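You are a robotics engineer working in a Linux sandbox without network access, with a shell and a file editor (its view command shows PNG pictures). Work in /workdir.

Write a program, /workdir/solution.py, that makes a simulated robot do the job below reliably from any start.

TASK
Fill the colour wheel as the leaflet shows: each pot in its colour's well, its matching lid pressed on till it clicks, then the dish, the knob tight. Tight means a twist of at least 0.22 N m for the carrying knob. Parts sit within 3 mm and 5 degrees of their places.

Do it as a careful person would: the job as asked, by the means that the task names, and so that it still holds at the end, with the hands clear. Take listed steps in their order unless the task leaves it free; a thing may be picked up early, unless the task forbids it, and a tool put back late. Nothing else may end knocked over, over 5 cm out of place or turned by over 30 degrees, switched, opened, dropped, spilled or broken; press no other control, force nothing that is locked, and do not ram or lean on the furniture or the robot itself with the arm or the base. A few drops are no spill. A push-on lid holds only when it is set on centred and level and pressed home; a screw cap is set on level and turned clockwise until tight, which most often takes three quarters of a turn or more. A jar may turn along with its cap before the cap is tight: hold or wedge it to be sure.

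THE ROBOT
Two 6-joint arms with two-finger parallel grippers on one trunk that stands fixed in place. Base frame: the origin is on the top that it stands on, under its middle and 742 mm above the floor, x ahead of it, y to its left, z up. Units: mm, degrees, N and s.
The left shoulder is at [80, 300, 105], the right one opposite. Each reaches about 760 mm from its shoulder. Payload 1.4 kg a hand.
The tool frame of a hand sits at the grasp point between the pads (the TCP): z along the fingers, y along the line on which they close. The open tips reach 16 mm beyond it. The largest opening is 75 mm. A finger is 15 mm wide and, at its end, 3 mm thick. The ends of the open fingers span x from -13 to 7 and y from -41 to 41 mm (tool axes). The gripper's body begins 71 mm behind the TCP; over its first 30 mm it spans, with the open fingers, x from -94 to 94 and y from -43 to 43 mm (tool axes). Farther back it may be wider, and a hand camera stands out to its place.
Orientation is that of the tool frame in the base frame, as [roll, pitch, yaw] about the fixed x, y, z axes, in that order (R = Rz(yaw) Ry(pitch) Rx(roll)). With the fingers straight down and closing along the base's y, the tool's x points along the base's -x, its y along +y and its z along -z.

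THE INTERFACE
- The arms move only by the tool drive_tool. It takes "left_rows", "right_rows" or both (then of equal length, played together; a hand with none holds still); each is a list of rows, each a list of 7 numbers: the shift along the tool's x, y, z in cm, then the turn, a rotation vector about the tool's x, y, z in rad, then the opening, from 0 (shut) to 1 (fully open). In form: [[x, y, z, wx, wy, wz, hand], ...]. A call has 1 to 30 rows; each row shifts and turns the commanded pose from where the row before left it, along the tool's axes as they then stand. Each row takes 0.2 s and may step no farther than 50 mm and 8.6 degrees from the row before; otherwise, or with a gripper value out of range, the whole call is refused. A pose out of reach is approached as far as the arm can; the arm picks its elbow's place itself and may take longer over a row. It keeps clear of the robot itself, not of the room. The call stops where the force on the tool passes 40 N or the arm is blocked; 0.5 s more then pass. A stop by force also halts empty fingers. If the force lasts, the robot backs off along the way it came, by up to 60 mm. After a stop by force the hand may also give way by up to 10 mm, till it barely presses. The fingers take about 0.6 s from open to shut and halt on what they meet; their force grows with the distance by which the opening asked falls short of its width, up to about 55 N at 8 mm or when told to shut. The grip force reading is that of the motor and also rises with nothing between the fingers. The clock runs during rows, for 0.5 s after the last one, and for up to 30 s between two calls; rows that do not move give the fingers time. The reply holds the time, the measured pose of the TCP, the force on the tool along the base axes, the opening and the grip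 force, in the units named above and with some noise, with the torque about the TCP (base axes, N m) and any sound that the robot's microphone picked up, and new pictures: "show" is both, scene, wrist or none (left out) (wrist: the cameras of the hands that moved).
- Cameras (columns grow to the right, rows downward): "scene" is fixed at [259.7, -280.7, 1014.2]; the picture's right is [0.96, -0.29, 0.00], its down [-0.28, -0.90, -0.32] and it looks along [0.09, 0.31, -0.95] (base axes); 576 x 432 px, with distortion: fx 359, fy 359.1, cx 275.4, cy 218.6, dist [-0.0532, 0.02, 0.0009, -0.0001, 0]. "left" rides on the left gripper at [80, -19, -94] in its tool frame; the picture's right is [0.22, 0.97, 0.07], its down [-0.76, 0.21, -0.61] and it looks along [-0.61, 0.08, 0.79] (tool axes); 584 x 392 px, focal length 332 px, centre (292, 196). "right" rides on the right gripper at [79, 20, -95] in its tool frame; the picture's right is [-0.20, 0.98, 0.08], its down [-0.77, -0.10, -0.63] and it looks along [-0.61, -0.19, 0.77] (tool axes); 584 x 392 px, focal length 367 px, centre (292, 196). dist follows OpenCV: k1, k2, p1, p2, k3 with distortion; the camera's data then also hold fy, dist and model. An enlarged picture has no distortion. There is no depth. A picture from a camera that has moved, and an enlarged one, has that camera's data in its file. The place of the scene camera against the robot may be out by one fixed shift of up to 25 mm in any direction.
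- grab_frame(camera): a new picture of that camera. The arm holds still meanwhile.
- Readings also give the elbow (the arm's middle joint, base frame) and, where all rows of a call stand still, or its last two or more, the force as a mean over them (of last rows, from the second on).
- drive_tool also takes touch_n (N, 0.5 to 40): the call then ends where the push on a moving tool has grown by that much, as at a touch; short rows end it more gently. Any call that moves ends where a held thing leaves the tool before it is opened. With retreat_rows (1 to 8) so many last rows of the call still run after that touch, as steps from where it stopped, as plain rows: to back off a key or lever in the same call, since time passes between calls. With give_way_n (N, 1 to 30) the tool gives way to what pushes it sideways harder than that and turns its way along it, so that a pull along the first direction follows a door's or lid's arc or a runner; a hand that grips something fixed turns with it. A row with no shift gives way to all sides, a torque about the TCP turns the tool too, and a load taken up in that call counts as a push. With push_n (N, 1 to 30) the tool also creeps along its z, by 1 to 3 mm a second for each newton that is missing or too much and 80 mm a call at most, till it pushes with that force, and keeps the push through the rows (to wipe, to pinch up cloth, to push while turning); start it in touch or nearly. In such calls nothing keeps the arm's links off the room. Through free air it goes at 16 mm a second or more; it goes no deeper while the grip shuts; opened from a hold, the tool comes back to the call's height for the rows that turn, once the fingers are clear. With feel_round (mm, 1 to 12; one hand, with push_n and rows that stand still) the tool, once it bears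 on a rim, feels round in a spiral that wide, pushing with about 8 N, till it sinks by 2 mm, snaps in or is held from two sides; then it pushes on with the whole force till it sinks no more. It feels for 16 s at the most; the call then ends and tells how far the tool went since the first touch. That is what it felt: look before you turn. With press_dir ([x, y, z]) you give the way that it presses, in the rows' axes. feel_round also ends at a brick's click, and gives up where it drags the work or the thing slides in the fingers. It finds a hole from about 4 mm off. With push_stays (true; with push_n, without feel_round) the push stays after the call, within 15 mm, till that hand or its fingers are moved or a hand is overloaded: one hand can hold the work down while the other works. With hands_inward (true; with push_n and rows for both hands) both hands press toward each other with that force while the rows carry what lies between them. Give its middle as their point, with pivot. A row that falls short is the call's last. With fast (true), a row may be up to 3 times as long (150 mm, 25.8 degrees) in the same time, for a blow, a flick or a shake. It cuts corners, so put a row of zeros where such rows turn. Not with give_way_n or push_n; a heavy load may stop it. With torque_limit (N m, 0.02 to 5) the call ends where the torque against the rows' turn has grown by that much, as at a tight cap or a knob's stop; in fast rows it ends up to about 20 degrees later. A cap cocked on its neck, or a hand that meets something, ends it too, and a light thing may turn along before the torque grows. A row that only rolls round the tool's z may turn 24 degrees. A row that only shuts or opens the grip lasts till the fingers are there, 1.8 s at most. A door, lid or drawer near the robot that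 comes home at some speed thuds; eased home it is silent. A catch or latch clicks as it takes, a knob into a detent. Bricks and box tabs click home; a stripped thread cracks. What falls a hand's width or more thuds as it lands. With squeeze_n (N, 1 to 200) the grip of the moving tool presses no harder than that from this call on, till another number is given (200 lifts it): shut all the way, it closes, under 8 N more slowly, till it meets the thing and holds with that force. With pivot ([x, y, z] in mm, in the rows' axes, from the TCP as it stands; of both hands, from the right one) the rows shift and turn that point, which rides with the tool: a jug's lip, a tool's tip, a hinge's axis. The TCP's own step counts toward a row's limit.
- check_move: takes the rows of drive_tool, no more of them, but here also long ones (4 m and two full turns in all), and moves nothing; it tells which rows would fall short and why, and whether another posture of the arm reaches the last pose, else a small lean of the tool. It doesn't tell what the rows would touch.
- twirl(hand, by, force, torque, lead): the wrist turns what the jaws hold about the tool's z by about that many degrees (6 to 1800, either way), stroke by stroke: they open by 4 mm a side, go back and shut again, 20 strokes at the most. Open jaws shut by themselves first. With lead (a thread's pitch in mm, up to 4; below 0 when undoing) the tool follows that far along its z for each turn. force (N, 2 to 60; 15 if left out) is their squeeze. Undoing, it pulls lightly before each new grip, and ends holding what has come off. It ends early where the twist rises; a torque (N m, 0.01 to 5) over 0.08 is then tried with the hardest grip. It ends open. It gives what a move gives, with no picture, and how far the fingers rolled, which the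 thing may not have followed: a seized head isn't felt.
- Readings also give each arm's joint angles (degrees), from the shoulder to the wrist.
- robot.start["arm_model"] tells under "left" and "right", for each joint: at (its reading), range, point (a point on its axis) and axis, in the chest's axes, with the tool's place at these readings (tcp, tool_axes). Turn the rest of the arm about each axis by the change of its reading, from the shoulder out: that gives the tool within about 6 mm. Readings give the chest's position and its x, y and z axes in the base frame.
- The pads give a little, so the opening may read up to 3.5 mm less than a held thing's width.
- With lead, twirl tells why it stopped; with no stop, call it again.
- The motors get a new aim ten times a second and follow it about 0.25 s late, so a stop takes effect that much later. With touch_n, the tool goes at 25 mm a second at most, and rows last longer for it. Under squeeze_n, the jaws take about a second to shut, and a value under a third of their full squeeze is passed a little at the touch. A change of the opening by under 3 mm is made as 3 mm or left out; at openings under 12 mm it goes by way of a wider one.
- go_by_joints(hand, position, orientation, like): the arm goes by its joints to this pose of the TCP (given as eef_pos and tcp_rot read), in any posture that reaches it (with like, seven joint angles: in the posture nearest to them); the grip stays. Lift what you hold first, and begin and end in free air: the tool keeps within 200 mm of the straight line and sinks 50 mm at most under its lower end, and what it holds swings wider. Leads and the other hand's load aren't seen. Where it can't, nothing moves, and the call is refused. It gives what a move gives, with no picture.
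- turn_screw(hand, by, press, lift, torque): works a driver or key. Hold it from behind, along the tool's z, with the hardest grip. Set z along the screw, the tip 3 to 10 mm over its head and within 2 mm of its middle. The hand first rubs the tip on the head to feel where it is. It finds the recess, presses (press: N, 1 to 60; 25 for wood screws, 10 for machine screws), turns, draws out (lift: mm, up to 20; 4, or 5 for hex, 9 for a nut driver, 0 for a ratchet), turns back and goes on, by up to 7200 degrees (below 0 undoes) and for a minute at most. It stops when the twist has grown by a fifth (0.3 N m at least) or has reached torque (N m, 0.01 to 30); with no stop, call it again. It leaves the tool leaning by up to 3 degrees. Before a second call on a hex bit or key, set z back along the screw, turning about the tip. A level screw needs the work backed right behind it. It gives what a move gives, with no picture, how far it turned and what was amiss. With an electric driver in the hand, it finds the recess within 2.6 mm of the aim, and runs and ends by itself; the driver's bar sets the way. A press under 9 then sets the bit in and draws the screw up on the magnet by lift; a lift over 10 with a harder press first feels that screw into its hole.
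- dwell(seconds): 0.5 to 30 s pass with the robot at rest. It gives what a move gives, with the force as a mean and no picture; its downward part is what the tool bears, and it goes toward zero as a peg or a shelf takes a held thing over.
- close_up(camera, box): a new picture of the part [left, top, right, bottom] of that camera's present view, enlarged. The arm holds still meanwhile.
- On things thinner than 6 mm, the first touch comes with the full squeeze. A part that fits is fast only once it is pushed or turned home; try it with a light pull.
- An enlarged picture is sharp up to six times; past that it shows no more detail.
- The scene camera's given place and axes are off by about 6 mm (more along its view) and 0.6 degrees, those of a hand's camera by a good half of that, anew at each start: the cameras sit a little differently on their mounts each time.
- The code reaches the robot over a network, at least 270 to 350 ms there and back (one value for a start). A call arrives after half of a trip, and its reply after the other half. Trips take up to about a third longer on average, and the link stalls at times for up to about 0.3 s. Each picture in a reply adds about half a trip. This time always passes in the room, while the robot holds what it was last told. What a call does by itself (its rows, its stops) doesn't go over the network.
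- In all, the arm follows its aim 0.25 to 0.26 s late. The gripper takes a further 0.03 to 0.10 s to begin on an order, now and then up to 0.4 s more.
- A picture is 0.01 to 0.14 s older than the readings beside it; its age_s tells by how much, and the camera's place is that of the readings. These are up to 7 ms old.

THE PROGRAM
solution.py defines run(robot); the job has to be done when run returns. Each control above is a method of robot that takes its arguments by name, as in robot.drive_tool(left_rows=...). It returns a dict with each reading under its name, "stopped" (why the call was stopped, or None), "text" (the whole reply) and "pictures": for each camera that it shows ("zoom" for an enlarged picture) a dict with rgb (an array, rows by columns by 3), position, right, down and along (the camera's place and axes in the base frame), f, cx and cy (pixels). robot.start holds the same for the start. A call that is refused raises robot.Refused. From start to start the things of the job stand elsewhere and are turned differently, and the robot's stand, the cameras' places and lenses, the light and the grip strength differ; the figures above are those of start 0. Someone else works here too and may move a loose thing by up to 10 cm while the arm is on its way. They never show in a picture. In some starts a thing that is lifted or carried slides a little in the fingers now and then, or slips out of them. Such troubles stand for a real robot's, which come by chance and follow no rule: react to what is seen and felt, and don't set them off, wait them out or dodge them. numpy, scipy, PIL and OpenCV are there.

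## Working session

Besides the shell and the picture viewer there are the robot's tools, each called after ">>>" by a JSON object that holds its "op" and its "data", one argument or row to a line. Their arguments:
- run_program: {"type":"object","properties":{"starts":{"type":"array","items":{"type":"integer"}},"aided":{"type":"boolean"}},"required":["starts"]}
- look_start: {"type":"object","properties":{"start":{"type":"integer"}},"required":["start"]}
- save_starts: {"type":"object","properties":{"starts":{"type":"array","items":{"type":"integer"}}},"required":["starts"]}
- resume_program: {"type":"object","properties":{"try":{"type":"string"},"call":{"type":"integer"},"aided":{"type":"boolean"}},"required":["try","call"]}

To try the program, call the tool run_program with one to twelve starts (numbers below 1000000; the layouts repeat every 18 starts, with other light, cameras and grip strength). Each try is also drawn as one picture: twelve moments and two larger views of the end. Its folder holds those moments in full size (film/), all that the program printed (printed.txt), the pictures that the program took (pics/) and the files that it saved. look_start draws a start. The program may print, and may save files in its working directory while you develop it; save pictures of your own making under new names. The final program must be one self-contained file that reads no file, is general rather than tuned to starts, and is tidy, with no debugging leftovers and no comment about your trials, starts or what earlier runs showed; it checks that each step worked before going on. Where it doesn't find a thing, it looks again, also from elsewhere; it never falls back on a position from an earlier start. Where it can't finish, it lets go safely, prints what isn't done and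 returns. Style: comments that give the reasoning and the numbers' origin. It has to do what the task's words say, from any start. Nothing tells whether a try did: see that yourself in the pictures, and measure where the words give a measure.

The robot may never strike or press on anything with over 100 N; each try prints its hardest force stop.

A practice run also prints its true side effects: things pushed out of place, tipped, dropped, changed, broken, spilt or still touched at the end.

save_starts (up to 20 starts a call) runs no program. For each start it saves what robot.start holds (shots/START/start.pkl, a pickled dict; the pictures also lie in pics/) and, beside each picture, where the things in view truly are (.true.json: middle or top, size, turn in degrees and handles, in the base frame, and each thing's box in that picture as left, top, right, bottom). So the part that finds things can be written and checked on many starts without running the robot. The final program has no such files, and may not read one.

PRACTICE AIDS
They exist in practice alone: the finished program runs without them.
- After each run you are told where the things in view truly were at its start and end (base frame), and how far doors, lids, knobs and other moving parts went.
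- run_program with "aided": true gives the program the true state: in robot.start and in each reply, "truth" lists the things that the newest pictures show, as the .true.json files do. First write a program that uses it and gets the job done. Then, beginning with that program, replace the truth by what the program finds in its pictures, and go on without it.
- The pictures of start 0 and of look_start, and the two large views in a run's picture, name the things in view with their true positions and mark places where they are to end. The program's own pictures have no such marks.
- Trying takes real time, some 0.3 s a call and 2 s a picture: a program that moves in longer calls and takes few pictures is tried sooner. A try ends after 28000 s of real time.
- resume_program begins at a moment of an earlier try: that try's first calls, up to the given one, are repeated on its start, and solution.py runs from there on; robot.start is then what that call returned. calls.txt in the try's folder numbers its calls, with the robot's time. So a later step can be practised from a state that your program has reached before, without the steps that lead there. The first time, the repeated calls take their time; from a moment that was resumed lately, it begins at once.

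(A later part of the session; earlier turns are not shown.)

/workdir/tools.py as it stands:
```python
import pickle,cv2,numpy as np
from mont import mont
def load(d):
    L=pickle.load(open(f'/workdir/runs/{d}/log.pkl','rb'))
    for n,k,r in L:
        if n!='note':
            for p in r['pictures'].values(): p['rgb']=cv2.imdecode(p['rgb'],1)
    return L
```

```bash
cd /workdir && sed -n 1010,1480p solution.py
```

```text
            arm.balance = white.mean() / white
            for view in own:
                view.rgb *= arm.balance
        for pot, lid, well in zip(self.pots, self.lids, Wheel.WELLS):
            pot.tint = lid.tint = unit(chroma(colour(views, 0.6 * well + 6 * AROUND)))

    # --- The mat and the wall ---

    def measure_room(self, views):
        """Finds the mat's sides, where dark turns to light, and the foot of the wall on the left."""
        views = [view.behind(self.wheel.bodies()) for view in views]

        def steps(yaw, ranges, half_length, height):
            """The median step in log brightness across each line that lies square to this heading."""
            points = apply(turn(Z, yaw), plan_grid(ranges, np.arange(-half_length, half_length, 6), height))
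            rises = []
            for view in views:
                pixels = view.pixels(points)
                good = (sample(view.clear, pixels) > 0.9) & (angle(view.eye - points, Z) < 62)
                rise = gaussian_filter1d(np.log(sample(view.rgb, pixels)[..., 0] + 10), 3, axis=0, order=1, mode="nearest")
                rises.append(np.ma.array(rise, mask=~minimum_filter1d(good, 11, axis=0)))
            rises = np.ma.concatenate(rises, 1)
            return np.ma.median(rises, 1).filled(0) * (rises.count(1) > 12)

        for k, (ranges, half_length) in enumerate([(np.arange(150.0, 215), 330), (np.arange(330.0, 440), 160)]):
            strength = sum(np.sqrt(steps(90 * k + yaw, ranges, half_length, 0).clip(0)) for yaw in (0, 180))
            if strength.max() < 0.1:
                return False
            self.mat_half[k] = ranges[strength.argmax()]
        # The wall brightens where it rises from the gap behind the table; by touch, it is 2 to 8 farther.
        # A wall that doesn't show is taken to begin right behind the mat.
        ranges = self.mat_half[1] + np.arange(20, 120)
        strength = steps(90, ranges, 200, TABLE)
        peaks = (strength == maximum_filter1d(strength, 7)) & (strength > 0.5 * strength.max())
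        self.wall = ranges[peaks.argmax()] + 2
        return True

    def off_mat(self, points):
        return box_distance(abs(apply(inv(self.mat), points)[..., :2]) - self.mat_half)

    def clearance(self, centres, radii, but=(), more=()):
        """The least gap between these balls and the room, the things and more cylinders."""
        on_mat = apply(inv(self.mat), centres)
        x, y, z = np.moveaxis(on_mat, -1, 0)
        # Fingertips have to come within 3 mm of the floor, so it is counted 6 farther off.
        floor = 6 + np.minimum(z - TABLE, box_distance(abs(on_mat + 50 * Z) - [*self.mat_half, 50]))
        # The leaflet stands behind the mat and leans back by over 25 degrees.
        leaflet = 0.9 * (self.mat_half[0] + 15 - x) + 0.42 * z
        # The scene camera shows a counter, 160 higher than the table, 70 past the mat's far right corner.
        counter = box_distance(np.stack([100 - x, y + self.mat_half[1] + 50, z - 175], -1))
        gaps = np.min([floor, leaflet, counter, self.wall - y], 0)
        cylinders = [(thing.pose, *solid) for thing in self.standing_about(but) for solid in thing.solids]
        cylinders += [(self.stand, 60, 0, 1000), *more] + [part for arm in self.arms for part in arm.stump()]
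        for pose, radius, low, high in cylinders:
            near = norm(centres - pose[:3, 3]) < radii + np.hypot(radius, max(high, -low)) + 50
            gaps[near] = np.minimum(gaps[near], cylinder_distance(apply(inv(pose), centres[near]), radius, low, high))
        return (gaps - radii).min(-1)

    def room(self, arm, q, width=None, but=()):
        """The clearance of an arm in these postures while the other is at its station.

        With a width it is that of the bare hand so far open, else of the hand as it is.
        """
        other = self.other(arm)
        centres, radii = arm.balls(q, width or max(arm.width, arm.opening), width is None)
        gaps = cylinder_distance(apply(inv(arm.foot @ links(q)[0]), centres), 44, -40, UPPER_ARM) - radii
        upper_arm = gaps[..., :-len(FOREARM_BALLS)].min(-1)
        return np.minimum(upper_arm, self.clearance(centres, radii, but, other.limbs(other.station)))

    # --- Finding loose things ---

    def rests(self, thing, spot):
        """The ways that a thing can rest about this spot, as (pose, spread, handicap)."""
        def posed(height, axis):
            return standing(np.r_[spot[:2], height], axis) @ shift(-thing.height / 2 * Z)

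        ways = []
        if thing.fallen:
            axes = [Z] + [-Z] * (not isinstance(thing, Cap)) + [axis + rise * Z for rise in (2, 0.7, 0) for axis in AROUND[::6]]
            ways += [(posed(spot[2], axis), [15] * 6, 0.1) for axis in axes]
        if norm(spot[:2] - self.wheel.pose[:2, 3]) < self.wheel.radius:
            return ways
        beyond = self.off_mat(spot)
        floors = [0.0] * int(beyond < 15) + [TABLE] * int(beyond > thing.radius - 15)
        ways += [(posed(floor + thing.height / 2, Z), [15, 15, 1.5, 0.5, 0.5, 1], 0) for floor in floors]
        if -12 < beyond < thing.radius + 20:
            # Over the mat's edge it leans by 17 to 29 degrees, with its rim on the table.
            outward = unit(np.array([self.off_mat(spot + way) - beyond for way in np.eye(3)]))
            ways.append((posed(TABLE + 0.37 * thing.radius + 0.46 * thing.height, Z + 0.4 * outward), [15, 15, 2, 5, 5, 1], 0.02))
        if isinstance(thing, (Pot, Knob)):
            ways += [(posed(floor + thing.radius, axis), [15, 15, 2, 2, 2, 30], 0.06) for floor in floors for axis in AROUND[::6]]
        return ways

    def reading(self, thing, views, spot):
        """The merit and pose of the way to rest at this spot that the nearest views agree on best."""
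        about, rim = shift(spot * [1, 1, 0]), spot + thing.radius * AROUND
        views = [self.unblocked(view, thing, about) for view in views if view.sees(rim).mean() > 0.5]
        views = sorted(views, key=lambda view: norm(view.eye - spot) / (0.01 + view.sees(rim).mean()))[:4]
        best, fits = 0, [(0, about)]
        for k, view in enumerate(views):
            if k > 1 and best > SURE + 0.15:
                break
            for pose, spread, handicap in self.rests(thing, spot):
                pose = view.slid(thing.outline(apply(inv(pose), view.eye)), pose, 12 + 0.4 * thing.radius)
                pose, met, seen = fit(thing.outline, [view], pose, spread, 8)
                merit = convincing(met, seen) - handicap - self.off_colour(thing, view, pose)
                best = max(best, merit)
                if merit > SURE - 0.15:
                    others = [fit(thing.outline, [other], pose, [4, 4, 1.5, 1, 1, 2], 6)[1:] for other in views if other is not view]
                    fits.append((merit + sum(convincing(*counts) - handicap for counts in others), pose))
        return best, max(fits, key=lambda result: result[0])[1]

    def spots(self, thing, views):
        """The likeliest places of a thing, from plans of where the pictures show its colour."""
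        far, side = self.mat_half + 30
        ground = apply(self.mat, plan_grid(np.arange(-far - 200, far, 4), np.arange(-side - 60, side + 60, 4), 14))
        grids = np.array([ground + rise * Z for rise in ((0, 15, 30, 45, 60, 75) if thing.fallen else (0,))])
        alike = self.wheel.bodies()
        if thing.fallen:
            alike = [body for other in self.standing_about() if other.tint is thing.tint for body in other.bodies()]
            alike += [self.wheel.sector(k) for k, pot in enumerate(self.pots) if pot.tint is thing.tint]
        views = [view.behind(alike) for view in views]
        likenesses = [thing.likeness(view).astype(np.float32) for view in views]
        layers = []
        for grid in grids:
            total, count = 0, 0.3
            for view, likeness in zip(views, likenesses):
                pixels = view.pixels(grid)
                steep = np.clip((65 - angle(view.eye - grid, Z)) / 25, 0, 1)
                total = total + steep * sample(likeness, pixels)
                count = count + steep * sample(view.clear, pixels)
            near, around = (cv2.GaussianBlur(total / count, (0, 0), thing.radius / k) for k in (8, 3))
            layers.append(near - around)
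        blobs = np.max(layers, 0)
        peaks = (blobs == cv2.dilate(blobs, np.ones((11, 11)))) & (blobs > 0.08)
        spots = grids[(np.argmax(layers, 0)[peaks], *np.nonzero(peaks))][np.argsort(-blobs[peaks])[:5]]
        # On its own colour it doesn't stand out.
        return [*spots, thing.middle(thing.place) + 6 * Z] if thing.fallen else spots

    def identify(self, things, views):
        """Gives those of these things that show in the views their poses, one thing to a site."""
        found = [(*self.reading(thing, views, spot), k) for k, thing in enumerate(things) for spot in self.spots(thing, views)]
        found = [reading for reading in found if reading[0] > SURE]
        sites = [(thing.middle(), thing.radius) for thing in self.standing_about([self.wheel])]
        known, poses = len(sites), {}
        gains = np.zeros((len(things), known + len(found)))
        for merit, pose, k in sorted(found, key=lambda reading: -reading[0]):
            sites.append((things[k].middle(pose), things[k].radius))
            site = next(n for n, (middle, radius) in enumerate(sites) if norm(middle - sites[-1][0]) < 0.6 * (radius + things[k].radius))
            if site < len(sites) - 1:
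                sites.pop()
            if site >= known and not gains[k, site]:
                gains[k, site], poses[k, site] = merit - SURE, pose
        for k, site in zip(*linear_sum_assignment(gains, maximize=True)):
            things[k].pose = poses.get((k, site))

    def refresh(self, view):
        """Measures the loose things close to the camera anew; those that have gone are lost."""
        for thing in self.standing_about([self.wheel]):
            if thing.home or norm(thing.middle() - view.eye) > 250:
                continue
            if self.unblocked(view, thing, thing.pose).sees(thing.bodies()[0]).mean() > 0.75:
                readings = [self.reading(thing, [view], thing.middle())]
                # As a rule it rests as it did before.
                for spread, favour in (([10, 10, 2, 0.5, 0.5, 1], 0.12), ([10, 10, 2, 3, 3, 10], 0.05)):
                    pose, merit = self.measure(thing, view, thing.pose, spread, 10)
                    readings.append((merit + favour, pose))
                merit, pose = max(readings, key=lambda result: result[0])
                if merit > SURE:
                    thing.pose = thing.way_up(self.unblocked(view, thing, pose), pose)
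                else:
                    thing.lose()
        self.identify([thing for thing in self.parts if thing.pose is None], [view])


# ---------------------------------------------------------------------------
# Planning: how to get somewhere, how to hold a thing and where to look from.
# ---------------------------------------------------------------------------

HOVER = 40.0  # from this far above a grasp the fingertips clear a pot by about 20
# How the fingers may slant against a thing's axis. Beyond -34 and 56 from the upright, the
# gripper's body or the camera comes down to the mat; the rest are for things that have toppled.
PITCHES = np.array([-176, -162, -146, -132, -90, -78, -64, -48, -34, -22, -10, 0, 10, 18, 26, 34, 42, 50, 56,
                    68, 80, 90, 102, 116, 132, 136, 140, 143, 146, 166])


def shortfall(value, wanted, usual):
    """A cost that is 1 where a value falls short by the usual amount."""
    return (np.maximum(wanted - value, 0) / usual) ** 2


def raised(tool, rise):
    """Tool pose(s) drawn back upward, square to the line on which the fingers close."""
    closing = tool[..., :3, 1]
    return shift(rise * unit(Z - closing[..., 2:] * closing)) @ tool


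def skirting(scene, arm, postures, veer, near_side):
    """These postures, shifted so that the load goes round the wheel: the short way, or by the robot's side.

    It enters and leaves along a spoke that veers off the nearest by so many degrees.
    """
    tools = arm.pose(postures)
    clear = scene.wheel.radius + arm.load.radius + 15
    straight = (tools @ arm.hold - scene.wheel.pose)[:, :3, 3]
    start, end = straight[0], straight[-1]
    middle = -clear * X if near_side else (start + end) / 2
    first, last = (point if norm(point[:2]) > clear else point[2] * Z + clear * spoke(heading(point) + veer * np.sign(np.cross(point, middle)[2]))
                   for point in (start, end))
    between = np.r_[np.linspace(first, middle, 200), np.linspace(middle, last, 200)]
    between[:, :2] = unit(between[:, :2]) * np.maximum(norm(between[:, :2]), clear)[:, None]
    between[60:-60, 2] = min(start[2], end[2])
    way = np.r_[[start], between, [end]]
    way = resampled(way, norm(np.diff(way, axis=0)), np.linspace(0, 1, len(postures)))
    return arm.posture(shift(way - straight) @ tools)


def route(scene, arm, goal):
    """Postures to a goal: all joints turn evenly, and the shoulder lifts the hand over what is in the way.

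    A load is carried no higher than need be, and clear of the parts that are already in place.
    """
    even = np.linspace(arm.q, goal, 41)
    bulge = np.sin(np.linspace(0, np.pi, 41))[:, None]
    courses = [skirting(scene, arm, even, veer, near_side) for veer in (10, 30, 50) for near_side in (False, True)
               if arm.load in scene.pots + scene.lids]
    courses = [course for course in courses if leeway(course).min() > 0 and course[:, 2].min() > 38]
    courses += [even + bulge * [swing, 0, 0, 0, 0, 0] for swing in (0, -12, 12, -30, 30)]
    # Close to its own foot, the arm has to unfold before the hand can turn.
    courses += [even + bulge * ([0, 0, elbow, 60, 0, 0] - even[20] * [0, 1, 1, 1, 1, 0]) for elbow in (110, 70)]
    columns = np.r_[[0] * 20, 0:41, [40] * 20]
    lifts = np.arange(21)
    ways = []
    for course in courses:
        grid = course[:, None] - 1.5 * lifts[:, None] * np.eye(6)[1]
        room = scene.room(arm, grid)
        centres, radii = arm.balls(grid, arm.width, True)
        # Below 50 mm it could meet a pot that someone has moved.
        costs = shortfall(room, 28, 4) + shortfall((centres[..., 2] - radii).min(-1), 55, 8) + 0.1 * lifts
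        costs += shortfall(norm(links(grid)[3][..., :2, 3]), 110, 5)  # over its foot the swing is ill defined
        totals = [np.where(lifts == 0, 0, np.inf)]
        for column in columns:
            totals.append(minimum_filter1d(totals[-1], 3) + costs[column])
        chosen = [0]
        for total in totals[-2:0:-1]:
            chosen.insert(0, np.where(abs(lifts - chosen[0]) <= 1, total, np.inf).argmin())
        ways.append((room[columns, chosen].min() - min(room[0, 0], room[-1, 0], 15), grid[columns, chosen]))
        if ways[-1][0] > -2:
            break
    spare, path = max(ways, key=lambda way: way[0])
    if spare < -8:
        raise Trouble("there is no free way for the arm")
    return paced(path)


def travel(scene, arm, goal):
    """Takes the other arm to its station, then this one to a posture."""
    other = scene.other(arm)
    moves = [(other, other.station)] if abs(other.q - other.station).max() > 8 else []
    for mover, posture in moves + [(arm, goal)]:
        path = route(scene, mover, posture)
        if mover.play(path)["stopped"]:
            mover.shunned.append(posture)
            mover.play(paced(np.r_[[mover.q], path[norm(path - mover.q).argmin()::-1][1:5]]))
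            raise Trouble("the arm was stopped on its way")
        if abs(mover.q - posture).max() > 4:
            mover.play(paced(np.linspace(mover.q, posture)))


def grasps(thing, lean=0.0):
    """Tool poses against a thing, one for each pitch, with the fingertips at its GRIP height."""
    pitches = np.radians(PITCHES)
    tips = 4.5 * abs(np.cos(pitches)) + 6 * abs(np.sin(pitches))  # how far they reach past the PAD
    # From beyond its foot, as for a pot that lies with its mouth to the wall, 8 mm of it are enough.
    by_foot = np.minimum(thing.solids[0, 1] + 8, thing.height - 2 - tips)
    heights = np.where(abs(PITCHES) > 125, by_foot, thing.GRIP * thing.scale + tips)
    return shift(heights[:, None] * Z) @ turn(X, lean) @ turn(Y, -PITCHES) @ DOWN @ shift(-PAD)


def awkwardness(scene, arm, thing, tools, width):
    """The cost of coming down to each of these tool poses; infinite where it can't be done."""
    q = arm.posture(np.array([raised(tools, rise) for rise in (0, 12, 25, HOVER)]))
    slack = leeway(q).min(0)
    likely = (slack > 0) & (angle(tools[..., :3, 2], -Z) < 66)
    room = np.zeros(slack.shape)
    if likely.any():
        room[likely] = scene.room(arm, q[:, likely], width, [thing]).min(0)
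    _, _, elbow, _, side, roll = np.moveaxis(q.min(0), -1, 0)
    # With the elbow nearly stretched, the readings are up to 15 mm farther out than the calibration knows.
    cost = shortfall(room, 12, 3.5) + shortfall(slack, 8, 4) + shortfall(elbow, 63, 8) + (side / 40) ** 2 + (roll / 120) ** 2
    # Pressed from a steep angle, a thing twists in the fingers.
    pitch, lean = (angle(tools[..., :3, axis], Z) - 90 for axis in (0, 1))
    cost += ((pitch - 12) / 28) ** 2 + (lean / 28) ** 2
    # The wheel's post shouldn't stand between the camera and the fingers.
    sight = apply(inv(scene.wheel.pose) @ tools, np.linspace(arm.camera[:3, 3], PAD, 8)[:5])
    cost += shortfall(cylinder_distance(sight, 0, 0, Wheel.COLLAR + 10).min(-1), 45, 18)
    # Over the wheel, the camera has to look down on its face.
    over_wheel = norm((tools - scene.wheel.pose)[..., :2, 3]) < scene.wheel.radius
    cost += over_wheel * shortfall(pitch, -5, 6)
    for posture in arm.shunned:
        cost += 8 * np.exp(-(norm(q[0] - posture) / 20) ** 2)
    return np.where(room > 1, cost, np.inf)


def best_headings(scene, arm, thing, pose, holds, width, period=0):
    """For each grasp, the cost and tool pose at the best heading round the thing's axis."""
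    tools = pose @ turn(Z, np.arange(0, 360, period or 10)) @ holds[:, None]
    costs = awkwardness(scene, arm, thing, tools, width)
    if thing is scene.knob and thing.is_on(pose):
        # It has to be turned through 80 degrees at least, and a steep grasp won't carry the torque.
        costs = maximum_filter1d(costs, 9, mode="wrap") + shortfall(-angle(tools[..., :3, 2], -Z), -20, 4)
    # Among equals, stay with what the arm is already poised for.
    costs += np.minimum(abs(arm.posture(raised(tools, HOVER)) - arm.q).max(-1) / 12, 1)
    return costs.min(1), tools[np.arange(len(holds)), costs.argmin(1)]


def free_spots(scene, thing):
    """Poses on the mat, well apart and as roomy as can be, where a thing can be stood to be taken anew."""
    far, side = scene.mat_half - thing.radius - 25
    spots = apply(scene.mat, plan_grid(np.arange(-far, far, 20), np.arange(-side, side, 20), 0)).reshape(-1, 3)
    room = np.min([norm(spots - other.pose[:3, 3]) - other.radius for other in scene.standing_about([thing])], 0)
    for spot in scene.blocked:
        room[norm(spots - spot) < 70] = 0
    poses = []
    while room.max() > thing.radius + 15 and len(poses) < 10:
        poses.append(shift(spots[room.argmax()]))
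        room[norm(spots - spots[room.argmax()]) < 90] = 0
    return poses


def tipped(thing, spot, tilt):
    """The poses of a thing that touches this spot with that tilt, to all sides."""
    pose = turn(Y, tilt) @ shift(-thing.height / 2 * Z)
    lowest = np.concatenate(thing.bodies(pose))[:, 2].min()
    return spot @ turn(Z, np.arange(0, 360, 45 if tilt % 180 else 360)) @ shift(-lowest * Z) @ pose


def plan_carry(scene, thing, holder=None, anew=False):
    """The next leg of a thing's way to its place: (arm, tool pose, pose of the thing there).

    The tool pose is that for taking it or, given the arm that holds it, for putting it down. Where no
    one grasp suits both ends, or with anew, the way leads over the mat, where either arm takes it anew.
    """
    wide, narrow = thing.width + 16, thing.width + 10
    anew = anew or (thing.fallen and isinstance(thing, Cap))  # where it fell, its way up is easily misread

    def options(pose, width, lean=0):
        rated = [best_headings(scene, arm, thing, pose, grasps(thing, lean), width) for arm in scene.arms]
        return tuple(np.concatenate(part) for part in zip(*rated))

    if not holder:
        # A thing that is taken askew rights itself between the pads, or else when it is put down.
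        leans = np.array([0, -12, 12, -24, 24])
        costs, tools = map(np.array, zip(*(options(thing.pose, wide + abs(lean) / 4, lean) for lean in leans)))
        costs += (leans[:, None] / 6) ** 2
        taking, tools = costs.min(0), tools[costs.argmin(0), np.arange(costs.shape[1])]
    # For each stop and each grasp, the costs of arriving there and of leaving.
    stops, arriving = [thing.place], [options(thing.place, narrow)[0]]
    leaving = list(arriving)
    spots = free_spots(scene, thing)
    # Stops are added until the way is cheap enough. Let go at 20 degrees, a thing drops onto its foot.
    for tilt, enough in [(None, 10), (0, 20), (20, 35), (90, 45), (180, np.inf)]:
        for k, spot in enumerate(spots * (tilt is not None)):
            for stop in tipped(thing, spot, tilt):
                stops.append(stop)
                arriving.append(options(stop, narrow)[0])
                leaving.append(arriving[1 + k] + 3 if tilt == 20 else arriving[-1])
        legs = (np.array(leaving)[:, None] + arriving).min(-1) + 4
        onward = np.r_[0, np.minimum(legs[1:, 0], 100)]
        for _ in range(2):
            onward = np.minimum(onward, (legs + onward).min(1))
        onward[0] = np.inf if anew else 0
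        if holder:
            hold = inv(holder.hold)[None]
            costs, tools = zip(*(best_headings(scene, holder, thing, stop, hold, narrow, thing.PERIOD) for stop in stops))
            totals = np.array(costs) + onward[:, None]
        else:
            totals = taking + arriving + onward[:, None]
        if totals.min() < enough:
            break
    if np.isinf(totals.min()):
        if not holder:
            thing.lose()  # it may have been misread
        raise Trouble(f"the {thing.name} is out of the hands' reach")
    stop, choice = np.unravel_index(totals.argmin(), totals.shape)
    if holder:
        return holder, tools[stop][0], stops[stop]
    return scene.arms[choice // len(PITCHES)], tools[choice], stops[stop]


def lookouts(scene, arm, points):
    """Free postures over the mat, drawn at random, and how well each shows each point (0 to 1)."""
    postures = scene.chance.uniform([-85, -25, 60, 50, -25, -105], [85, 42, 125, 82, 25, 105], (4000, 6))
    heights = arm.pose(postures)[:, 2, 3]
    postures = postures[(heights > 125) & (heights < 270)]
    postures = postures[scene.room(arm, postures) > 40]
    cameras = arm.pose(postures) @ arm.camera
    blank = arm.view(arm.robot.start["pictures"][arm.side])
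    shown = sample(cv2.erode(blank.clear, np.ones((41, 41))), blank.pixels(apply(blank.pose @ inv(cameras), points)))
    rays = cameras[:, None, :3, 3] - points
    return postures, shown * np.clip((62 - angle(rays, Z)) / 20, 0, 1) * np.clip((560 - norm(rays)) / 200, 0, 1)


# ---------------------------------------------------------------------------
# Looking round.
# ---------------------------------------------------------------------------


def first_sighting(scene, arm):
    """Swings the arm inward, its fingers 200 mm above the table, until the wheel shows."""
    inward = -np.sign(arm.mount[1, 3])
    for swing in (30, 50, 10, 70):
        arm.play(paced(np.linspace(arm.q, [inward * swing, 0, 80, 83, 0, 0])))
        view = arm.look()
        pose = scene.sight_wheel(view, 280, range(0, 360, 5))
        if pose is not None:
            if not scene.sightings:
                scene.stand = inv(shift(pose[:3, 3]) @ turn(Z, heading(pose[:3, 0]))) @ scene.stand
            scene.add_sighting(view, pose)
            scene.calibrate()
            return view
    raise Trouble("the wheel was not found")


def study_wheel(scene, arm):
    """Views of the wheel from postures that differ as much as they can."""
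    views = [first_sighting(scene, arm)]
    for _ in range(5):
        postures, shown = lookouts(scene, arm, Wheel.WELLS + Wheel.FACE * Z)
        novelty = np.min([norm((postures - view.q) * [1.5, 1.5, 1.5, 1, 1, 0.5]) for view in views], 0)
        travel(scene, arm, postures[np.argmax(novelty * (shown.mean(1) > 0.6 * shown.mean(1).max()))])
        views.append(arm.look())
        pose = scene.sight_wheel(views[-1], 80)
        if pose is not None:
            scene.add_sighting(views[-1], pose)
            scene.calibrate()
    return views


def sweep(scene, arm, points, most):
    """Yields views until all these points have shown well, most of them twice."""
    postures, shown = lookouts(scene, arm, points)
    wanting = np.ones(len(points))
    for _ in range(most):
        gains = shown @ wanting**2
        if gains.max() < 0.012 * len(points):
            return
        travel(scene, arm, postures[gains.argmax()])
        wanting *= 1 - 0.75 * shown[gains.argmax()]
        shown[norm(postures - postures[gains.argmax()]) < 25] = 0
        yield arm.look()


def own_half(scene, arm):
    """Points on an arm's half of the mat and on the table round it."""
    far, side = scene.mat_half + 60
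    points = plan_grid(np.arange(-far, far - 20, 25), np.sign(arm.mount[1, 3]) * np.arange(-25, side, 25), 10).reshape(-1, 3)
    points = apply(scene.mat, points)
    return points[norm(points - scene.wheel.pose[:3, 3]) > scene.wheel.radius]


def survey(scene):
    """Calibrates both arms, measures the mat and finds the parts."""
    for arm in scene.arms:
        arm.play(paced(np.linspace(arm.q, PARKED)))
    views = []
    for arm in scene.arms:
        own = study_wheel(scene, arm)
        for view in sweep(scene, arm, own_half(scene, arm), 7):
            own.append(view)
            pose = scene.sight_wheel(view, 20)
```

```bash
cd /workdir && sed -n 1480,1972p solution.py
```

```text
            pose = scene.sight_wheel(view, 20)
            if pose is not None:
                scene.add_sighting(view, pose)
        arm.find_fingers(own)
        travel(scene, arm, PARKED)
        views += own
    scene.calibrate()
    for view in views:
        view.pose = view.arm.pose(view.q) @ view.arm.camera
    scene.learn_colours(views)
    while not scene.measure_room(views):
        if len(views) > 45:
            raise Trouble("the mat's edges were not found")
        views += [view for arm in scene.arms for view in sweep(scene, arm, own_half(scene, arm), 7)]
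    scene.identify(scene.parts, views)
    for arm in scene.arms:
        missing = [part for part in scene.parts if part.pose is None]
        if missing:
            views += sweep(scene, arm, own_half(scene, arm), 7)
            scene.identify(missing, views)


def find_wheel(scene, view):
    """Brings the wheel's pose up to date from a view of it and of what is on it. Gives how far it had moved."""
    before = level(scene.wheel.pose)
    together = [scene.wheel] + [part for part in scene.parts if part.home]
    for extent in (0, 140):
        scene.move_wheel(scene.wheel.spot(view, before, extent, range(-30, 31, 5)) if extent else before)
        fits = [scene.measure_together(together, view, [15, 15, 4, 0.6, 0.6, 2], reach) for reach in (5, 10, 20)]
        pose, merit = max(fits, key=lambda result: result[1])
        moved = norm((pose - before)[:2, 3])
        found = merit > (SURE if moved > 6 else 0.3)  # it takes less to show that it has stayed
        scene.move_wheel(pose if found else before)
        if found:
            return moved
    raise Trouble("the wheel is not where it was")


def sits(scene, thing, view):
    """Whether this view shows a thing in its place. It tells little along the line of sight."""
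    known, thing.pose = thing.pose, thing.place
    pose, merit = scene.measure_together([thing], view, [2, 2, 2, 3, 3, 1], 5)
    thing.pose = known
    merit -= scene.off_colour(thing, scene.unblocked(view, thing, pose), pose)
    step = gap(thing.place, pose)
    across = norm(np.cross(step[:3], unit(pose[:3, 3] - view.eye)))
    # An empty well comes up to 0.37 as a pot, a bare pot to 0.24 as a lid.
    return merit > (0.48 if thing in scene.pots else 0.33) and across < 3 and norm(step[3:5]) < 5


def inspect(scene, things):
    """Looks at the wheel from several sides. Gives those of these things that never show in their places."""
    for arm in sorted(scene.arms, key=lambda arm: -norm(arm.q - PARKED)):
        for view in sweep(scene, arm, apply(scene.wheel.pose, Wheel.WELLS + 50 * Z), 3):
            try:
                find_wheel(scene, view)
            except Trouble:
                continue
            things = [thing for thing in things if not sits(scene, thing, view)]
            if not things:
                return things
    return things


def search(scene, thing):
    """Looks for a lost thing: first about where it was last seen, then everywhere."""
    if norm((thing.last_seen - thing.place[:3, 3])[:2]) < 50:
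        thing.fallen = bool(inspect(scene, [thing]))
        if not thing.fallen:
            thing.pose = thing.place
            return
    around = plan_grid(np.arange(-100, 101, 25), np.arange(-100, 101, 25), 15).reshape(-1, 3) + thing.last_seen * [1, 1, 0]
    arms = sorted(scene.arms, key=lambda arm: abs(norm(arm.foot[:3, 3] - thing.last_seen) - 330))
    views = []
    for arm, points, most in [(arms[0], around, 3)] + [(arm, own_half(scene, arm), 7) for arm in arms]:
        views += sweep(scene, arm, points, most)
        scene.identify([part for part in scene.parts if part.pose is None], views)
        if thing.pose is not None:
            return
    # It may have toppled, or have been taken for another thing, so all are told apart anew.
    thing.fallen = True
    loose = [part for part in scene.parts if not part.home]
    for part in loose:
        part.lose()
    scene.identify(loose, views)
    if thing.pose is None:
        raise Trouble(f"the {thing.name} was not found")


# ---------------------------------------------------------------------------
# Taking and putting. Each approach is corrected from a close look, so that only the
# last centimetres rest on the arm's readings.
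# ---------------------------------------------------------------------------

ATTEMPTS = 28


def measure_hold(scene, arm, picture):
    """Finds how the load sits in the hand. Between the pads it can slide and pitch, but little else.

    As a rule it has stayed put, and the picture only refines what is known.
    """
    view = scene.unblocked(arm.view(picture, past_fingers=False), arm.load, arm.held)
    view.pose = arm.camera
    guess = shift(-arm.hold[1, 3] * Y) @ arm.hold
    fits = [fit(arm.load.outline, [view], guess, [0.7, 0.3, 0.7, 0.3, 0.4, 0.3], 3)]
    fits += [fit(arm.load.outline, [view], nudge(guess, np.r_[0, 0, 0, pitch * Y]), [4, 0.7, 4, 2, 8, 2], reach)
             for pitch, reach in ((0, 3), (0, 10), (-12, 8), (12, 8))]
    merits = [convincing(met, seen) - 0.1 * (k > 0) for k, (_, met, seen) in enumerate(fits)]
    hold = fits[np.argmax(merits)][0]
    plain = view.sees(arm.load.bodies(hold)[0]).mean() > 0.6 or max(merits) > merits[0] + 0.25
    if plain and max(merits) > 0.35:
        arm.hold = arm.load.squared(view.behind(finger_corners(arm.width), 5), hold)


def take(scene, thing):
    """Shuts a hand on a thing, and gives its arm. The grasp is planned anew from a look just above it."""
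    arm, tool, _ = plan_carry(scene, thing)
    try:
        for _ in range(4):
            travel(scene, arm, arm.posture(raised(tool, HOVER)))
            view = arm.look()
            scene.refresh(view)
            if thing.pose is None:
                raise Trouble(f"the {thing.name} is not where it was")
            arm, tool, _ = plan_carry(scene, thing)
            away = gap(arm.tool, raised(tool, HOVER))
            if arm is view.arm and norm(away[:3]) < 20 and norm(away[3:]) < 12:
                come_down(arm, thing, tool)
                shut_on(arm, thing)
                return arm
        raise Trouble(f"the {thing.name} could not be made out")
    finally:
        arm.shunned.append(arm.posture(tool))  # if it has to be taken here again, then not like this


def come_down(arm, thing, tool):
    """Lowers the fingers round a thing, 8 mm clear of it."""
    arm.opening = thing.width + 16 + abs(angle(tool[:3, 1], thing.pose[:3, 2]) - 90) / 4
    arm.line(raised(tool, 28), rest=1)
    # 8 N is the least push that stands out from the joints' friction.
    stopped = arm.line(raised(tool, 24), raised(tool, 1), pace=5, touch_n=8)["stopped"]
    if arm.tool[2, 3] > tool[2, 3] + (4 if stopped else 8):
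        raise Trouble(f"the fingers met something on the way down to the {thing.name}")
    arm.settle(tool[:3, 3], 1.2)


def shut_on(arm, thing):
    arm.fingers(0)
    if not -5 < arm.width - thing.width < 4:
        raise Trouble(f"the fingers missed the {thing.name}")
    arm.load, arm.hold, arm.clicks = thing, inv(arm.tool) @ thing.pose, 0
    thing.lose()


def let_go(arm, pose):
    """Opens the fingers a little and draws them off the load, which is left in this pose."""
    thing, arm.load = arm.load, None
    thing.pose, thing.fallen = pose, False
    arm.fingers(thing.width + 10)
    top = raised(arm.tool, HOVER)
    arm.line(top)
    if norm(gap(arm.tool, top)[:3]) > 6:
        arm.line(top)
    arm.fingers(WIDEST)


def sight_load(scene, arm):
    """Measures the load and what it goes onto in one picture."""
    thing, picture = arm.load, arm.picture()
    measure_hold(scene, arm, picture)
    if thing is scene.dish and norm((arm.held - thing.place)[:2, 3]) < 50:
        return  # from here the dish hides the whole wheel
    view = arm.view(picture)
    if find_wheel(scene, view) > 25:
        raise Trouble("the wheel has been moved")
    # A pot has 1.4 mm of play in its well, and the dish 0.5 on the post.
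    base = thing.base
    if base is scene.dish or (base is not scene.wheel and (arm.held - thing.place)[2, 3] > 25):
        pose, merit = scene.measure_together([base], view, [4, 4, 1, 0.6, 0.6, 1], 4)
        if merit > 0.3:
            base.pose = pose


def rehearse(scene, thing):
    """Sights the wheel with the hand still empty, from the posture in which a thing is to be put on it."""
    arm, tool, pose = plan_carry(scene, thing)
    costs, tools = best_headings(scene, arm, thing, pose, (inv(thing.pose) @ tool)[None], thing.width + 10)
    if thing.is_on(pose) and np.isfinite(costs[0]):
        travel(scene, arm, arm.posture(shift(HOVER * Z) @ tools[0]))
        find_wheel(scene, arm.look())


def sight_past_dish(scene, arm):
    """Over the wheel the dish blinds the camera, so the last look at the wheel is from beside it."""
    view, known = arm.look(), scene.wheel.pose
    steps = np.concatenate([distance * AROUND[::2] for distance in (90, 120, 150, 180)])
    postures = arm.posture(shift(steps) @ arm.tool)
    rim = apply(known, 100 * AROUND + 40 * Z)
    shown = np.array([view.sees(rim - step).mean() for step in steps])
    costs = norm(steps) / 100 + shortfall(shown, 0.5, 0.1)
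    costs += shortfall(leeway(postures), 5, 1) + shortfall(scene.room(arm, postures), 20, 3)
    arm.line(shift(steps[costs.argmin()]) @ arm.tool, rest=1, show="wrist")
    sight_load(scene, arm)
    # Such a look errs by up to 10 mm, so it counts only for as much as it shows.
    change = gap(known, scene.wheel.pose)
    if norm(change[:2]) < 12:
        scene.move_wheel(nudge(known, shown[costs.argmin()] * change))
    arm.line(nudge(arm.held, misfit(arm, Dish.ENTRY + 25)) @ inv(arm.hold), rest=1, show="wrist")


def misfit(arm, height=0.0):
    """The step that would bring the load level and centred, this high over its place."""
    goal, period = arm.load.place @ shift(height * Z), arm.load.PERIOD
    turning = np.degrees(np.cross(arm.held[:3, 2], goal[:3, 2]))
    if period:
        turning[2] = (heading(goal[:3, 0]) - heading(arm.held[:3, 0]) + period / 2) % period - period / 2
    return np.r_[(goal - arm.held)[:3, 3], turning]


def askew(arm):
    """Whether the load has tipped in the fingers, as it does when one side of it bears on a rim."""
    return norm(misfit(arm)[3:5]) > 6


def sight_line(arm):
    """The direction from the camera to the load."""
    return unit((arm.held - arm.tool @ arm.camera)[:3, 3])


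def spiral(arm, attempt):
    """Where to set the load down against its place: with each attempt the aim winds farther out."""
    ahead = unit(sight_line(arm) * [1, 1, 0])
    along, across = np.sqrt(max(attempt - 1, 0) / ATTEMPTS) * spoke(137.5 * attempt)[:2] * arm.load.DOUBT
    return (arm.load.BIAS + along) * ahead + across * np.cross(Z, ahead)


def poise(scene, arm, aim):
    """Brings the load level, just over its place and shifted by aim."""
    entry = arm.load.ENTRY * arm.load.scale
    sight_load(scene, arm)
    if norm(misfit(arm)[3:]) > 2.2 or norm(misfit(arm, entry)[:3]) > 18:
        arm.line(nudge(arm.held, misfit(arm, entry + 12)) @ inv(arm.hold), pace=5, rest=1, show="wrist")
        sight_load(scene, arm)
    for height in (6, 5, 4):
        arm.shift_by(misfit(arm, entry + height)[:3] + aim, show="wrist")
        sight_load(scene, arm)
        if norm((misfit(arm)[:3] + aim)[:2]) < 1.1:
            break


def insert(scene, arm):
    """Lowers the load lightly, and tells whether it sank into its place."""
    thing = arm.load
    for force in (4, 8):
        arm.touch_down(force, -misfit(arm)[2], show="wrist")
        sight_load(scene, arm)
        offset, ray = -misfit(arm)[:3], sight_line(arm)
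        binding = 5 < offset[2] < thing.ENTRY - 7 and not askew(arm)  # part of the way down the post
        if not binding:
            break
    # A picture tells distance along the line of sight only to about 3 mm, so the height
    # is also taken where that line passes the place.
    abreast = offset[2] - ray[2] * (offset[:2] @ ray[:2]) / (ray[:2] @ ray[:2])
    sunk = 0.7 * offset[2] + 0.3 * abreast < (thing.REST + thing.ENTRY) / 2
    return arm.clicks or (sunk and norm(offset[:2]) < 10 and not askew(arm))


def start_thread(arm):
    """The same for the knob. It sinks by a mere 2 mm, so a small turn and a light pull tell whether it is on."""
    arm.press(3, 9, swung(arm.tool, arm.held[:3, 3], -4 * np.arange(1, 8)))
    low = arm.tool[2, 3]
    arm.press(-4, 6)
    caught = arm.tool[2, 3] < low + 5
    if caught:
        arm.press(1, 5)
    return caught


def carry(scene, arm, anew=False):
    """Sets the load on its place or, if this grasp won't do for that, leaves it on a free spot."""
    thing = arm.load
    _, tool, pose = plan_carry(scene, thing, arm, anew)
    if not thing.is_on(pose):
        travel(scene, arm, arm.posture(shift(HOVER * Z) @ tool))
        arm.line(shift(12 * Z) @ tool, pace=5, touch_n=8)
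        arm.touch_down(4, (arm.held - pose)[2, 3])
        if arm.held[2, 3] > pose[2, 3] + 9:
            scene.blocked.append(pose[:3, 3])
            raise Trouble(f"something is in the {thing.name}'s way on the mat")
        return let_go(arm, level(arm.held) if angle(pose[:3, 2], Z) < 45 else arm.held)
    travel(scene, arm, arm.posture(shift(max(HOVER, thing.ENTRY + 28) * Z) @ tool))
    if thing is scene.dish:
        sight_past_dish(scene, arm)
    drifts = [np.zeros(3)]  # on the way down the arm drifts by 1 or 2 mm, much the same each time
    for attempt in range(ATTEMPTS):
        aim = spiral(arm, attempt) - np.mean(drifts, 0)
        poise(scene, arm, aim)
        above = shift(misfit(arm, thing.ENTRY + 14)[2] * Z) @ arm.tool
        if start_thread(arm) if thing is scene.knob else insert(scene, arm):
            return
        drifts.append(np.clip(-misfit(arm)[:3] - aim, -3, 3) * [1, 1, 0])
        arm.line(above, pace=4, rest=1, show="wrist")
    carry(scene, arm, anew=True)
    if thing.base is not scene.wheel and inspect(scene, [thing.base]):
        thing.base.lose()
    raise Trouble(f"the {thing.name} did not go in")


def press_home(scene, arm):
    """Such lids take up to 25 N; the robot stops at 40. One that has tipped is not pressed again."""
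    for force in (30, 35):
        if not arm.clicks:
            arm.bear_down(force)
        if arm.clicks:
            return
        sight_load(scene, arm)
        if askew(arm):
            break
    raise Trouble(f"the {arm.load.name} did not click")


def arc(scene, arm, centre, step, count):
    """Up to count postures round the knob, step degrees apart, as far as the arm can go."""
    postures = arm.posture(swung(arm.tool, centre, step * np.arange(count + 1)))
    spare = np.min([leeway(postures) - 4, postures[:, 2] - 48, scene.room(arm, postures, WIDEST, [scene.knob]) - 3], 0)
    return postures[:np.argmax(np.r_[spare < min(spare[0], 0), True])]


def tighten(scene, arm, idle):
    """Turns on by 2 degrees at a time while the knob resists. Tells whether it got tight.

    idle is the twist that is read while it turns freely. Once seated, it takes 0.024 N m more for
    each degree; 0.30 N m is the 0.22 asked for and as much as the reading wavers.
    """
    postures = arc(scene, arm, arm.held[:3, 3], -2, 25)
    slack = 0
    for before, after in zip(postures, postures[1:]):
        arm.send([before, after, after, after])
        slack = slack + 1 if arm.twist < idle + 0.08 else 0
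        if arm.twist > idle + 0.30 or slack > 5:
            break
    return arm.twist > idle + 0.30


def screw(scene, arm):
    """Turns the knob down, which takes some six turns, stroke by stroke until it is tight."""
    knob = arm.load
    grasp, height, idle = inv(arm.hold), knob.REST, [0.08]
    for _ in range(50):
        start, centre = arm.tool, arm.held[:3, 3]
        stopped = arm.play(arc(scene, arm, centre, -5, 29), torque_limit=0.2)["stopped"]
        if stopped or arm.twist > np.median(idle) + 0.12:
            if tighten(scene, arm, np.median(idle)):
                return
        else:
            idle.append(arm.twist)
        height = max(0, height + 1.25 * gap(start, arm.tool)[5] / 360)  # the pitch of an M8 thread
        knob.pose, arm.load = knob.place @ shift(height * Z), None
        arm.fingers(WIDEST)
        back = arc(scene, arm, centre, 6.5, 22)
        arm.play([*back, back[-1]], show="wrist")
        find_wheel(scene, arm.look())
        knob.pose = knob.place @ shift(height * Z)
        tool = knob.pose @ turn(Z, heading(arm.tool[:3, 1]) - heading((knob.pose @ grasp)[:3, 1])) @ grasp
        arm.line(tool, rest=1)
        arm.settle(tool[:3, 3], 2)
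        shut_on(arm, knob)
        arm.hold = inv(grasp)
    raise Trouble("the knob did not get tight")


def leave(scene, arm):
    """Lets go of the load in its place, and looks whether it stays there."""
    thing = arm.load
    thing.home = True
    let_go(arm, thing.place)
    view = arm.look()
    try:
        find_wheel(scene, view)
        if sits(scene, thing, view):
            return
    except Trouble:
        pass  # other views follow
    if inspect(scene, [thing]):
        thing.lose()
        raise Trouble(f"the {thing.name} does not sit in its place")


# ---------------------------------------------------------------------------
# The job.
# ---------------------------------------------------------------------------


def holder(scene):
    return next((arm for arm in scene.arms if arm.load), None)


def back_off(scene):
    """After a trouble: raises a hand that is down among the things, and opens it if it is empty."""
    for arm in scene.arms:
        # A knob on its thread or a lid that has clicked would lift what it sits on.
        if arm.load and (arm.clicks or (arm.load is scene.knob and scene.knob.is_on(arm.held))):
            continue
        if scene.room(arm, arm.q[None])[0] < 20:
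            if not arm.load:
                arm.fingers(max(arm.width + 8, 50))
            arm.shift_by(30 * Z, pace=6)
        if not arm.load and arm.opening < WIDEST:
            arm.fingers(WIDEST)


def advance(scene, thing, anew):
    """Takes a thing on from wherever it is: home, or to a spot from which it can be taken better."""
    arm = holder(scene)
    if not arm:
        if thing.pose is None:
            search(scene, thing)
        if thing.is_on(thing.pose) and not thing.REST:
            thing.home = True
            return
        if thing is scene.dish:
            rehearse(scene, thing)
        arm, anew = take(scene, thing), False
        if not thing.is_on(arm.held):
            arm.line(raised(arm.tool, HOVER))
            measure_hold(scene, arm, arm.picture())
    if not (arm.clicks or thing.is_on(arm.held)):
        carry(scene, arm, anew)
    if arm.load in scene.lids:
        press_home(scene, arm)
    if arm.load is scene.knob:
        screw(scene, arm)
    if arm.load:
        leave(scene, arm)


def bring_home(scene, thing):
    for arm in scene.arms:
        arm.shunned = []
    failures = 0  # with the present grasp
    for _ in range(18):
        if not thing.base.home:
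            bring_home(scene, thing.base)
        try:
            advance(scene, thing, anew=failures > 1)
        except Trouble as trouble:
            print(f"Trying again, as {trouble}.")
            back_off(scene)
        failures = failures + 1 if holder(scene) else 0
        if thing.home:
            return
    raise Trouble(f"the {thing.name} could not be put in its place")


def assemble(scene):
    """The leaflet's steps. Each kind of part is looked over once more before the next covers it."""
    for things in (scene.pots, scene.lids, [scene.dish], [scene.knob]):
        for _ in range(3):
            for thing in things:
                bring_home(scene, thing)
            things = inspect(scene, things)
            for thing in things:
                thing.lose()
            if not things:
                break
        else:
            raise Trouble(f"the {things[0].name} does not stay in its place")


def clear_away(scene):
    """Puts down what is still held, and parks the arms."""
    for _ in range(3):
        try:
            arm = holder(scene)
            if arm and arm.load.is_on(arm.held):
                let_go(arm, arm.held)
            elif arm:
                carry(scene, arm, anew=True)
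            return travel(scene, max(scene.arms, key=lambda arm: norm(arm.q - PARKED)), PARKED)
        except Trouble:
            back_off(scene)


def run(robot):
    scene = Scene([Arm(robot, side) for side in ("left", "right")])
    try:
        survey(scene)
        assemble(scene)
        print("The colour wheel is filled and its knob is tight.")
    except Trouble as trouble:
        print(f"Stopped, as {trouble}. Not done: {', '.join(part.name for part in scene.parts if not part.home)}.")
    clear_away(scene)
```

```bash
cd /workdir && ls runs/053_start232/film | head -20 && cat lib.py && cat src/dev.py | head -120 && python3 - <<'E'
import json,glob
d=json.load(open(sorted(glob.glob('shots/0/pics/*scene*.true.json'))[0]))
for t in (d if isinstance(d,list) else d.get('things',d)):
    if 'dish' in str(t) or 'red' in str(t): print(t)
E
```

```text
00_0s.png
01_51s.png
02_93s.png
03_155s.png
04_266s.png
05_379s.png
06_529s.png
07_733s.png
08_958s.png
09_1183s.png
10_1385s.png
11_1546s.png
import sys,glob,pickle,os,time;sys.path[:0]=['/workdir']
from tools import *
for _f in sorted(glob.glob('/workdir/src/[a-z]_*.py')): exec(compile(open(_f).read(),_f,'exec'))
np.set_printoptions(precision=2,suppress=True,linewidth=190)
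def note(*a): print(*[round(float(x),2) if isinstance(x,(float,np.floating)) else x for x in a])
def keep(*a): pass
def runof(s): return [d.split('/')[-1] for d in sorted(glob.glob(f'/workdir/runs/0[01][901]_start{s}'))][0]
def campose(p):
    U,_,V=np.linalg.svd(np.c_[p['right'],p['down'],p['along']]);T=shift(p['position']);T[:3,:3]=U@V;return T
def draw(view,items,k=2,crop=None):
    im=cv2.resize(np.clip(view.rgb*(.75+.25*view.clear[...,None]),0,255).astype('u1'),None,fx=k,fy=k,interpolation=cv2.INTER_CUBIC)
    for it in items:
        if isinstance(it,tuple):
            t,T=it;at,px,n,ok=view.find(t.outline(apply(inv(T),view.eye)),T,.8);P=apply(T,at);ok=ok&(norm(view.pixels(P)-px)<1)
        else: P=it;ok=[2]*len(P)
        for u,o in zip(view.pixels(P),ok): cv2.circle(im,tuple(int(x) for x in np.round(((u+.5)*k-.5)*4)),5,[(255,0,0),(0,255,0),(0,255,255)][int(o)],-1,cv2.LINE_AA,2)
    if crop is not None:
        u=(view.pixels(crop[0])*k).astype(int);r=crop[1];im=np.pad(im,((r,r),(r,r),(0,0)));u=np.clip(u,0,[im.shape[1]-2*r,im.shape[0]-2*r]);im=im[u[1]:u[1]+2*r,u[0]:u[0]+2*r]
    return np.ascontiguousarray(im)
def label(im,s): cv2.putText(im,s,(3,14),0,.5,(255,255,0),1,cv2.LINE_AA);return im
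def tell(r): pass
def shot(*a): pass
def snapshot(*a): pass
class _R: pass
def restore(L,st):
    rb=_R();rb.start=L[0][2];S=Scene([Arm(rb,h) for h in('left','right')]);S.__dict__.update(st['scene']);S.by={t.name:t for t in [S.wheel]+S.parts}
    for t,d in zip([S.wheel]+S.parts,st['things']): t.__dict__.update({k:v for k,v in copy.deepcopy(d).items() if k!='seat'})
    for a,d in zip(S.arms,st['arms']): a.__dict__.update(d);a.load=S.by.get(d['load'])
    return S
def shots(run,names=None,calls=None):
    """yields (name,call,scene,view,items,picture) of logged shot()s"""
    L=load(run);pics={r['call']:list(r['pictures'].items())[0] for n,k,r in L[1:] if n!='note' and r['pictures']}
    for n,k,r in L:
        if n=='note' and k=='shot':
            name,call,pose,clear,items,st=r
            if (names and name not in names) or (calls and call not in calls): continue
            S=restore(L,st);side,p=pics[max(c for c in pics if c<=call)];a=S.arms[side=='right'];v=View(p,pose,a.balance);v.arm=a;v.clear=np.unpackbits(clear)[:v.clear.size].reshape(v.clear.shape).astype('f4')
            yield name,call,S,v,[(S.by[t],T) for t,T in items],p
def survey_views(run,which='survey'):
    L=load(run);name,call,st=[r for n,k,r in L if n=='note' and k=='state' and r[0]==which][0];S=restore(L,st);V=[]
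    for n,k,r in L[1:]:
        if n!='note' and r['pictures'] and r['call']<=call:
            side,p=list(r['pictures'].items())[0];a=S.arms[side=='right'];a.read(r);V.append(a.view(p))
    for a in S.arms: a.q=PARKED
    return S,V
def planimg(S,V,h=0,step=1.5):
    P=plan_grid(np.arange(-330,330,step),np.arange(-520,520,step),h);tot=0;c=1e-9
    for v in V:
        px=v.pixels(P);w=(sample(v.clear,px)*np.cos(np.radians(angle(v.eye-P,Z)))**14)[...,None];tot=tot+w*sample(v.rgb,px);c=c+w
    im=np.clip(tot/c,0,255).astype('u1');f=lambda p:(int((p[1]+520)/step),int((p[0]+330)/step))
    cv2.polylines(im,[np.array([f(p) for p in apply(S.mat,np.c_[S.mat_half*[[1,1],[1,-1],[-1,-1],[-1,1]],[0]*4])])],True,(0,255,255));cv2.line(im,*[f(p) for p in apply(S.mat,[[-300,S.wall,0],[300,S.wall,0]])],(255,0,0))
    im=np.ascontiguousarray(im[::-1,::-1])
    for t in S.standing_about():
        u=f(t.middle());u=(im.shape[1]-u[0],im.shape[0]-u[1]);cv2.putText(im,t.name[:3]+t.name[-3:][0]+' %.2f %d'%(getattr(t,'merit',0),angle(t.pose[:3,2],Z)),u,0,.35,(255,255,0),1,cv2.LINE_AA)
    return im
def at(run,call):
    L=load(run);return restore(L,[r[-1] for n,k,r in L if n=='note' and k in('shot','state') and r[1]<=call][-1])

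import pickle, traceback, builtins, time, re, os
class Log:
    def __init__(s,robot): s.r=robot;s.start=robot.start;s.Refused=robot.Refused;s.log=[];s.n=0;s.t=0;s.add('start',{},robot.start)
    def add(s,n,k,r):
        r=dict(r);r['pictures']={c:{**p,'rgb':cv2.imencode('.png',p['rgb'])[1]} for c,p in r.get('pictures',{}).items()};r['call']=s.n
        s.t=r.get('time_s',s.t)
        s.log.append((n,k,r))
    def __getattr__(s,n):
        if n.startswith('__'): raise AttributeError(n)
        def f(**k):
            if _S: snapshot('call',_S[-1],0)
            s.n+=1;r=getattr(s.r,n)(**k);s.add(n,k,r);return r
        return f
    def note(s,k,v): s.log.append(('note',k,v))
    def save(s): pickle.dump(s.log,open('log.pkl','wb'))
np.set_printoptions(precision=1,suppress=True,linewidth=200)
_job=run
def note(*a):
    with open('notes.txt','a') as f: print(f'[{LOG.n} {LOG.t:.0f}s]',*[round(float(x),2) if isinstance(x,(float,np.floating)) else re.sub(r'\s+',' ',str(x)) if isinstance(x,np.ndarray) else x for x in a],file=f)
def keep(k,v): LOG.note(k,v)
def tell(r):
    extra=[l for l in r['text'].split('\n') if l.strip() and not re.match(r'(time_s|left_|right_|chest|truth|\w+ joints allow)',l)]
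    if extra: note('    >',re.sub(r'the force on the tool changed by as much as was asked; the commanded pose now lies on the row.s line, as far along as the tool got','TOUCH',' | '.join(extra))[:330])
_S=[]
_init=Scene.__init__
def _i(s,arms): _init(s,arms);_S.append(s)
Scene.__init__=_i
def state(S):
    return dict(scene={k:v for k,v in S.__dict__.items() if k in('mat','mat_half','wall','stand')},
      arms=[{**{k:v for k,v in a.__dict__.items() if k not in('robot','load','pictures')},'load':a.load.name if a.load else None} for a in S.arms],
      things=[{k:v for k,v in t.__dict__.items() if k!='base'} for t in [S.wheel]+S.parts])
def snapshot(name,S,views): keep('state',(name,LOG.n,copy.deepcopy(state(S))))
def shot(name,view,items):
    keep('shot',(name,LOG.n,view.pose,np.packbits(view.clear>.5),[(t.name,T) for t,T in items],copy.deepcopy(state(_S[-1]))))
def resumed(robot):
    st,first=pickle.loads(RESUME);now=robot.start;robot.start={**first,**now,'pictures':first['pictures']};robot.log[0][2]['arm_model']=first['arm_model']
    robot.log[0][2]['pictures']={c:{**p,'rgb':cv2.imencode('.png',p['rgb'])[1]} for c,p in first['pictures'].items()}
    S=Scene([Arm(robot,h) for h in('left','right')]);S.__dict__.update(st['scene']);by={t.name:t for t in [S.wheel]+S.parts}
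    for t,d in zip([S.wheel]+S.parts,st['things']): t.__dict__.update({k:v for k,v in d.items() if k!='seat' and not(k=='tint' and t is S.knob)})
    for a,d in zip(S.arms,st['arms']): q=a.q;a.__dict__.update(d);a.load=by.get(d['load']);a.pictures={};note('resumed',a.q-q);a.q=q
    return S
def run(robot):
    global LOG
    LOG=Log(robot)
    try: _job(LOG)
    except Exception: note(traceback.format_exc());print('CRASH',traceback.format_exc()[-200:])
    finally: note('cpu',time.process_time());snapshot('end',_S[-1],0);LOG.save()
def zoom(arm,thing,pose):
    c=View(LOG.start['pictures'][arm.side],arm.tool@arm.camera,1).pixels(thing.middle(pose)).round().astype(int).tolist()
    if not isinstance(thing,Dish): arm.robot.close_up(camera=arm.side,box=[c[0]-110,max(c[1]-110,0),c[0]+110,c[1]+85]);keep('zoom',(LOG.n,arm.side,thing.name,pose))
def uvz(a,h=0):
    ahead=unit(sight_line(a)*[1,1,0]);B=np.array([ahead,np.cross(Z,ahead),Z]);m=-misfit(a,h);return np.r_[B@m[:3],(B@m[3:])[:2]]
{'name': 'red paint pot', 'centre': [316.0, 421.0, 28.0], 'size': [40.0, 40.0, 37.0], 'yaw': 111.0, 'tilt': 0, 'foot_top_z': [10.0, 47.0], 'box': [226, 108, 240, 124]}
{'name': 'mixing dish', 'centre': [593.0, -210.0, 21.0], 'size': [151.0, 151.0, 24.0], 'yaw': 144.0, 'tilt': 0, 'foot_top_z': [10.0, 33.0], 'box': [363, 251, 420, 299]}
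{'name': 'red pot lid', 'centre': [414.0, -213.0, 16.0], 'size': [43.0, 43.0, 13.0], 'yaw': 38.0, 'tilt': 0, 'foot_top_z': [10.0, 22.0], 'box': [322, 292, 338, 309]}
```

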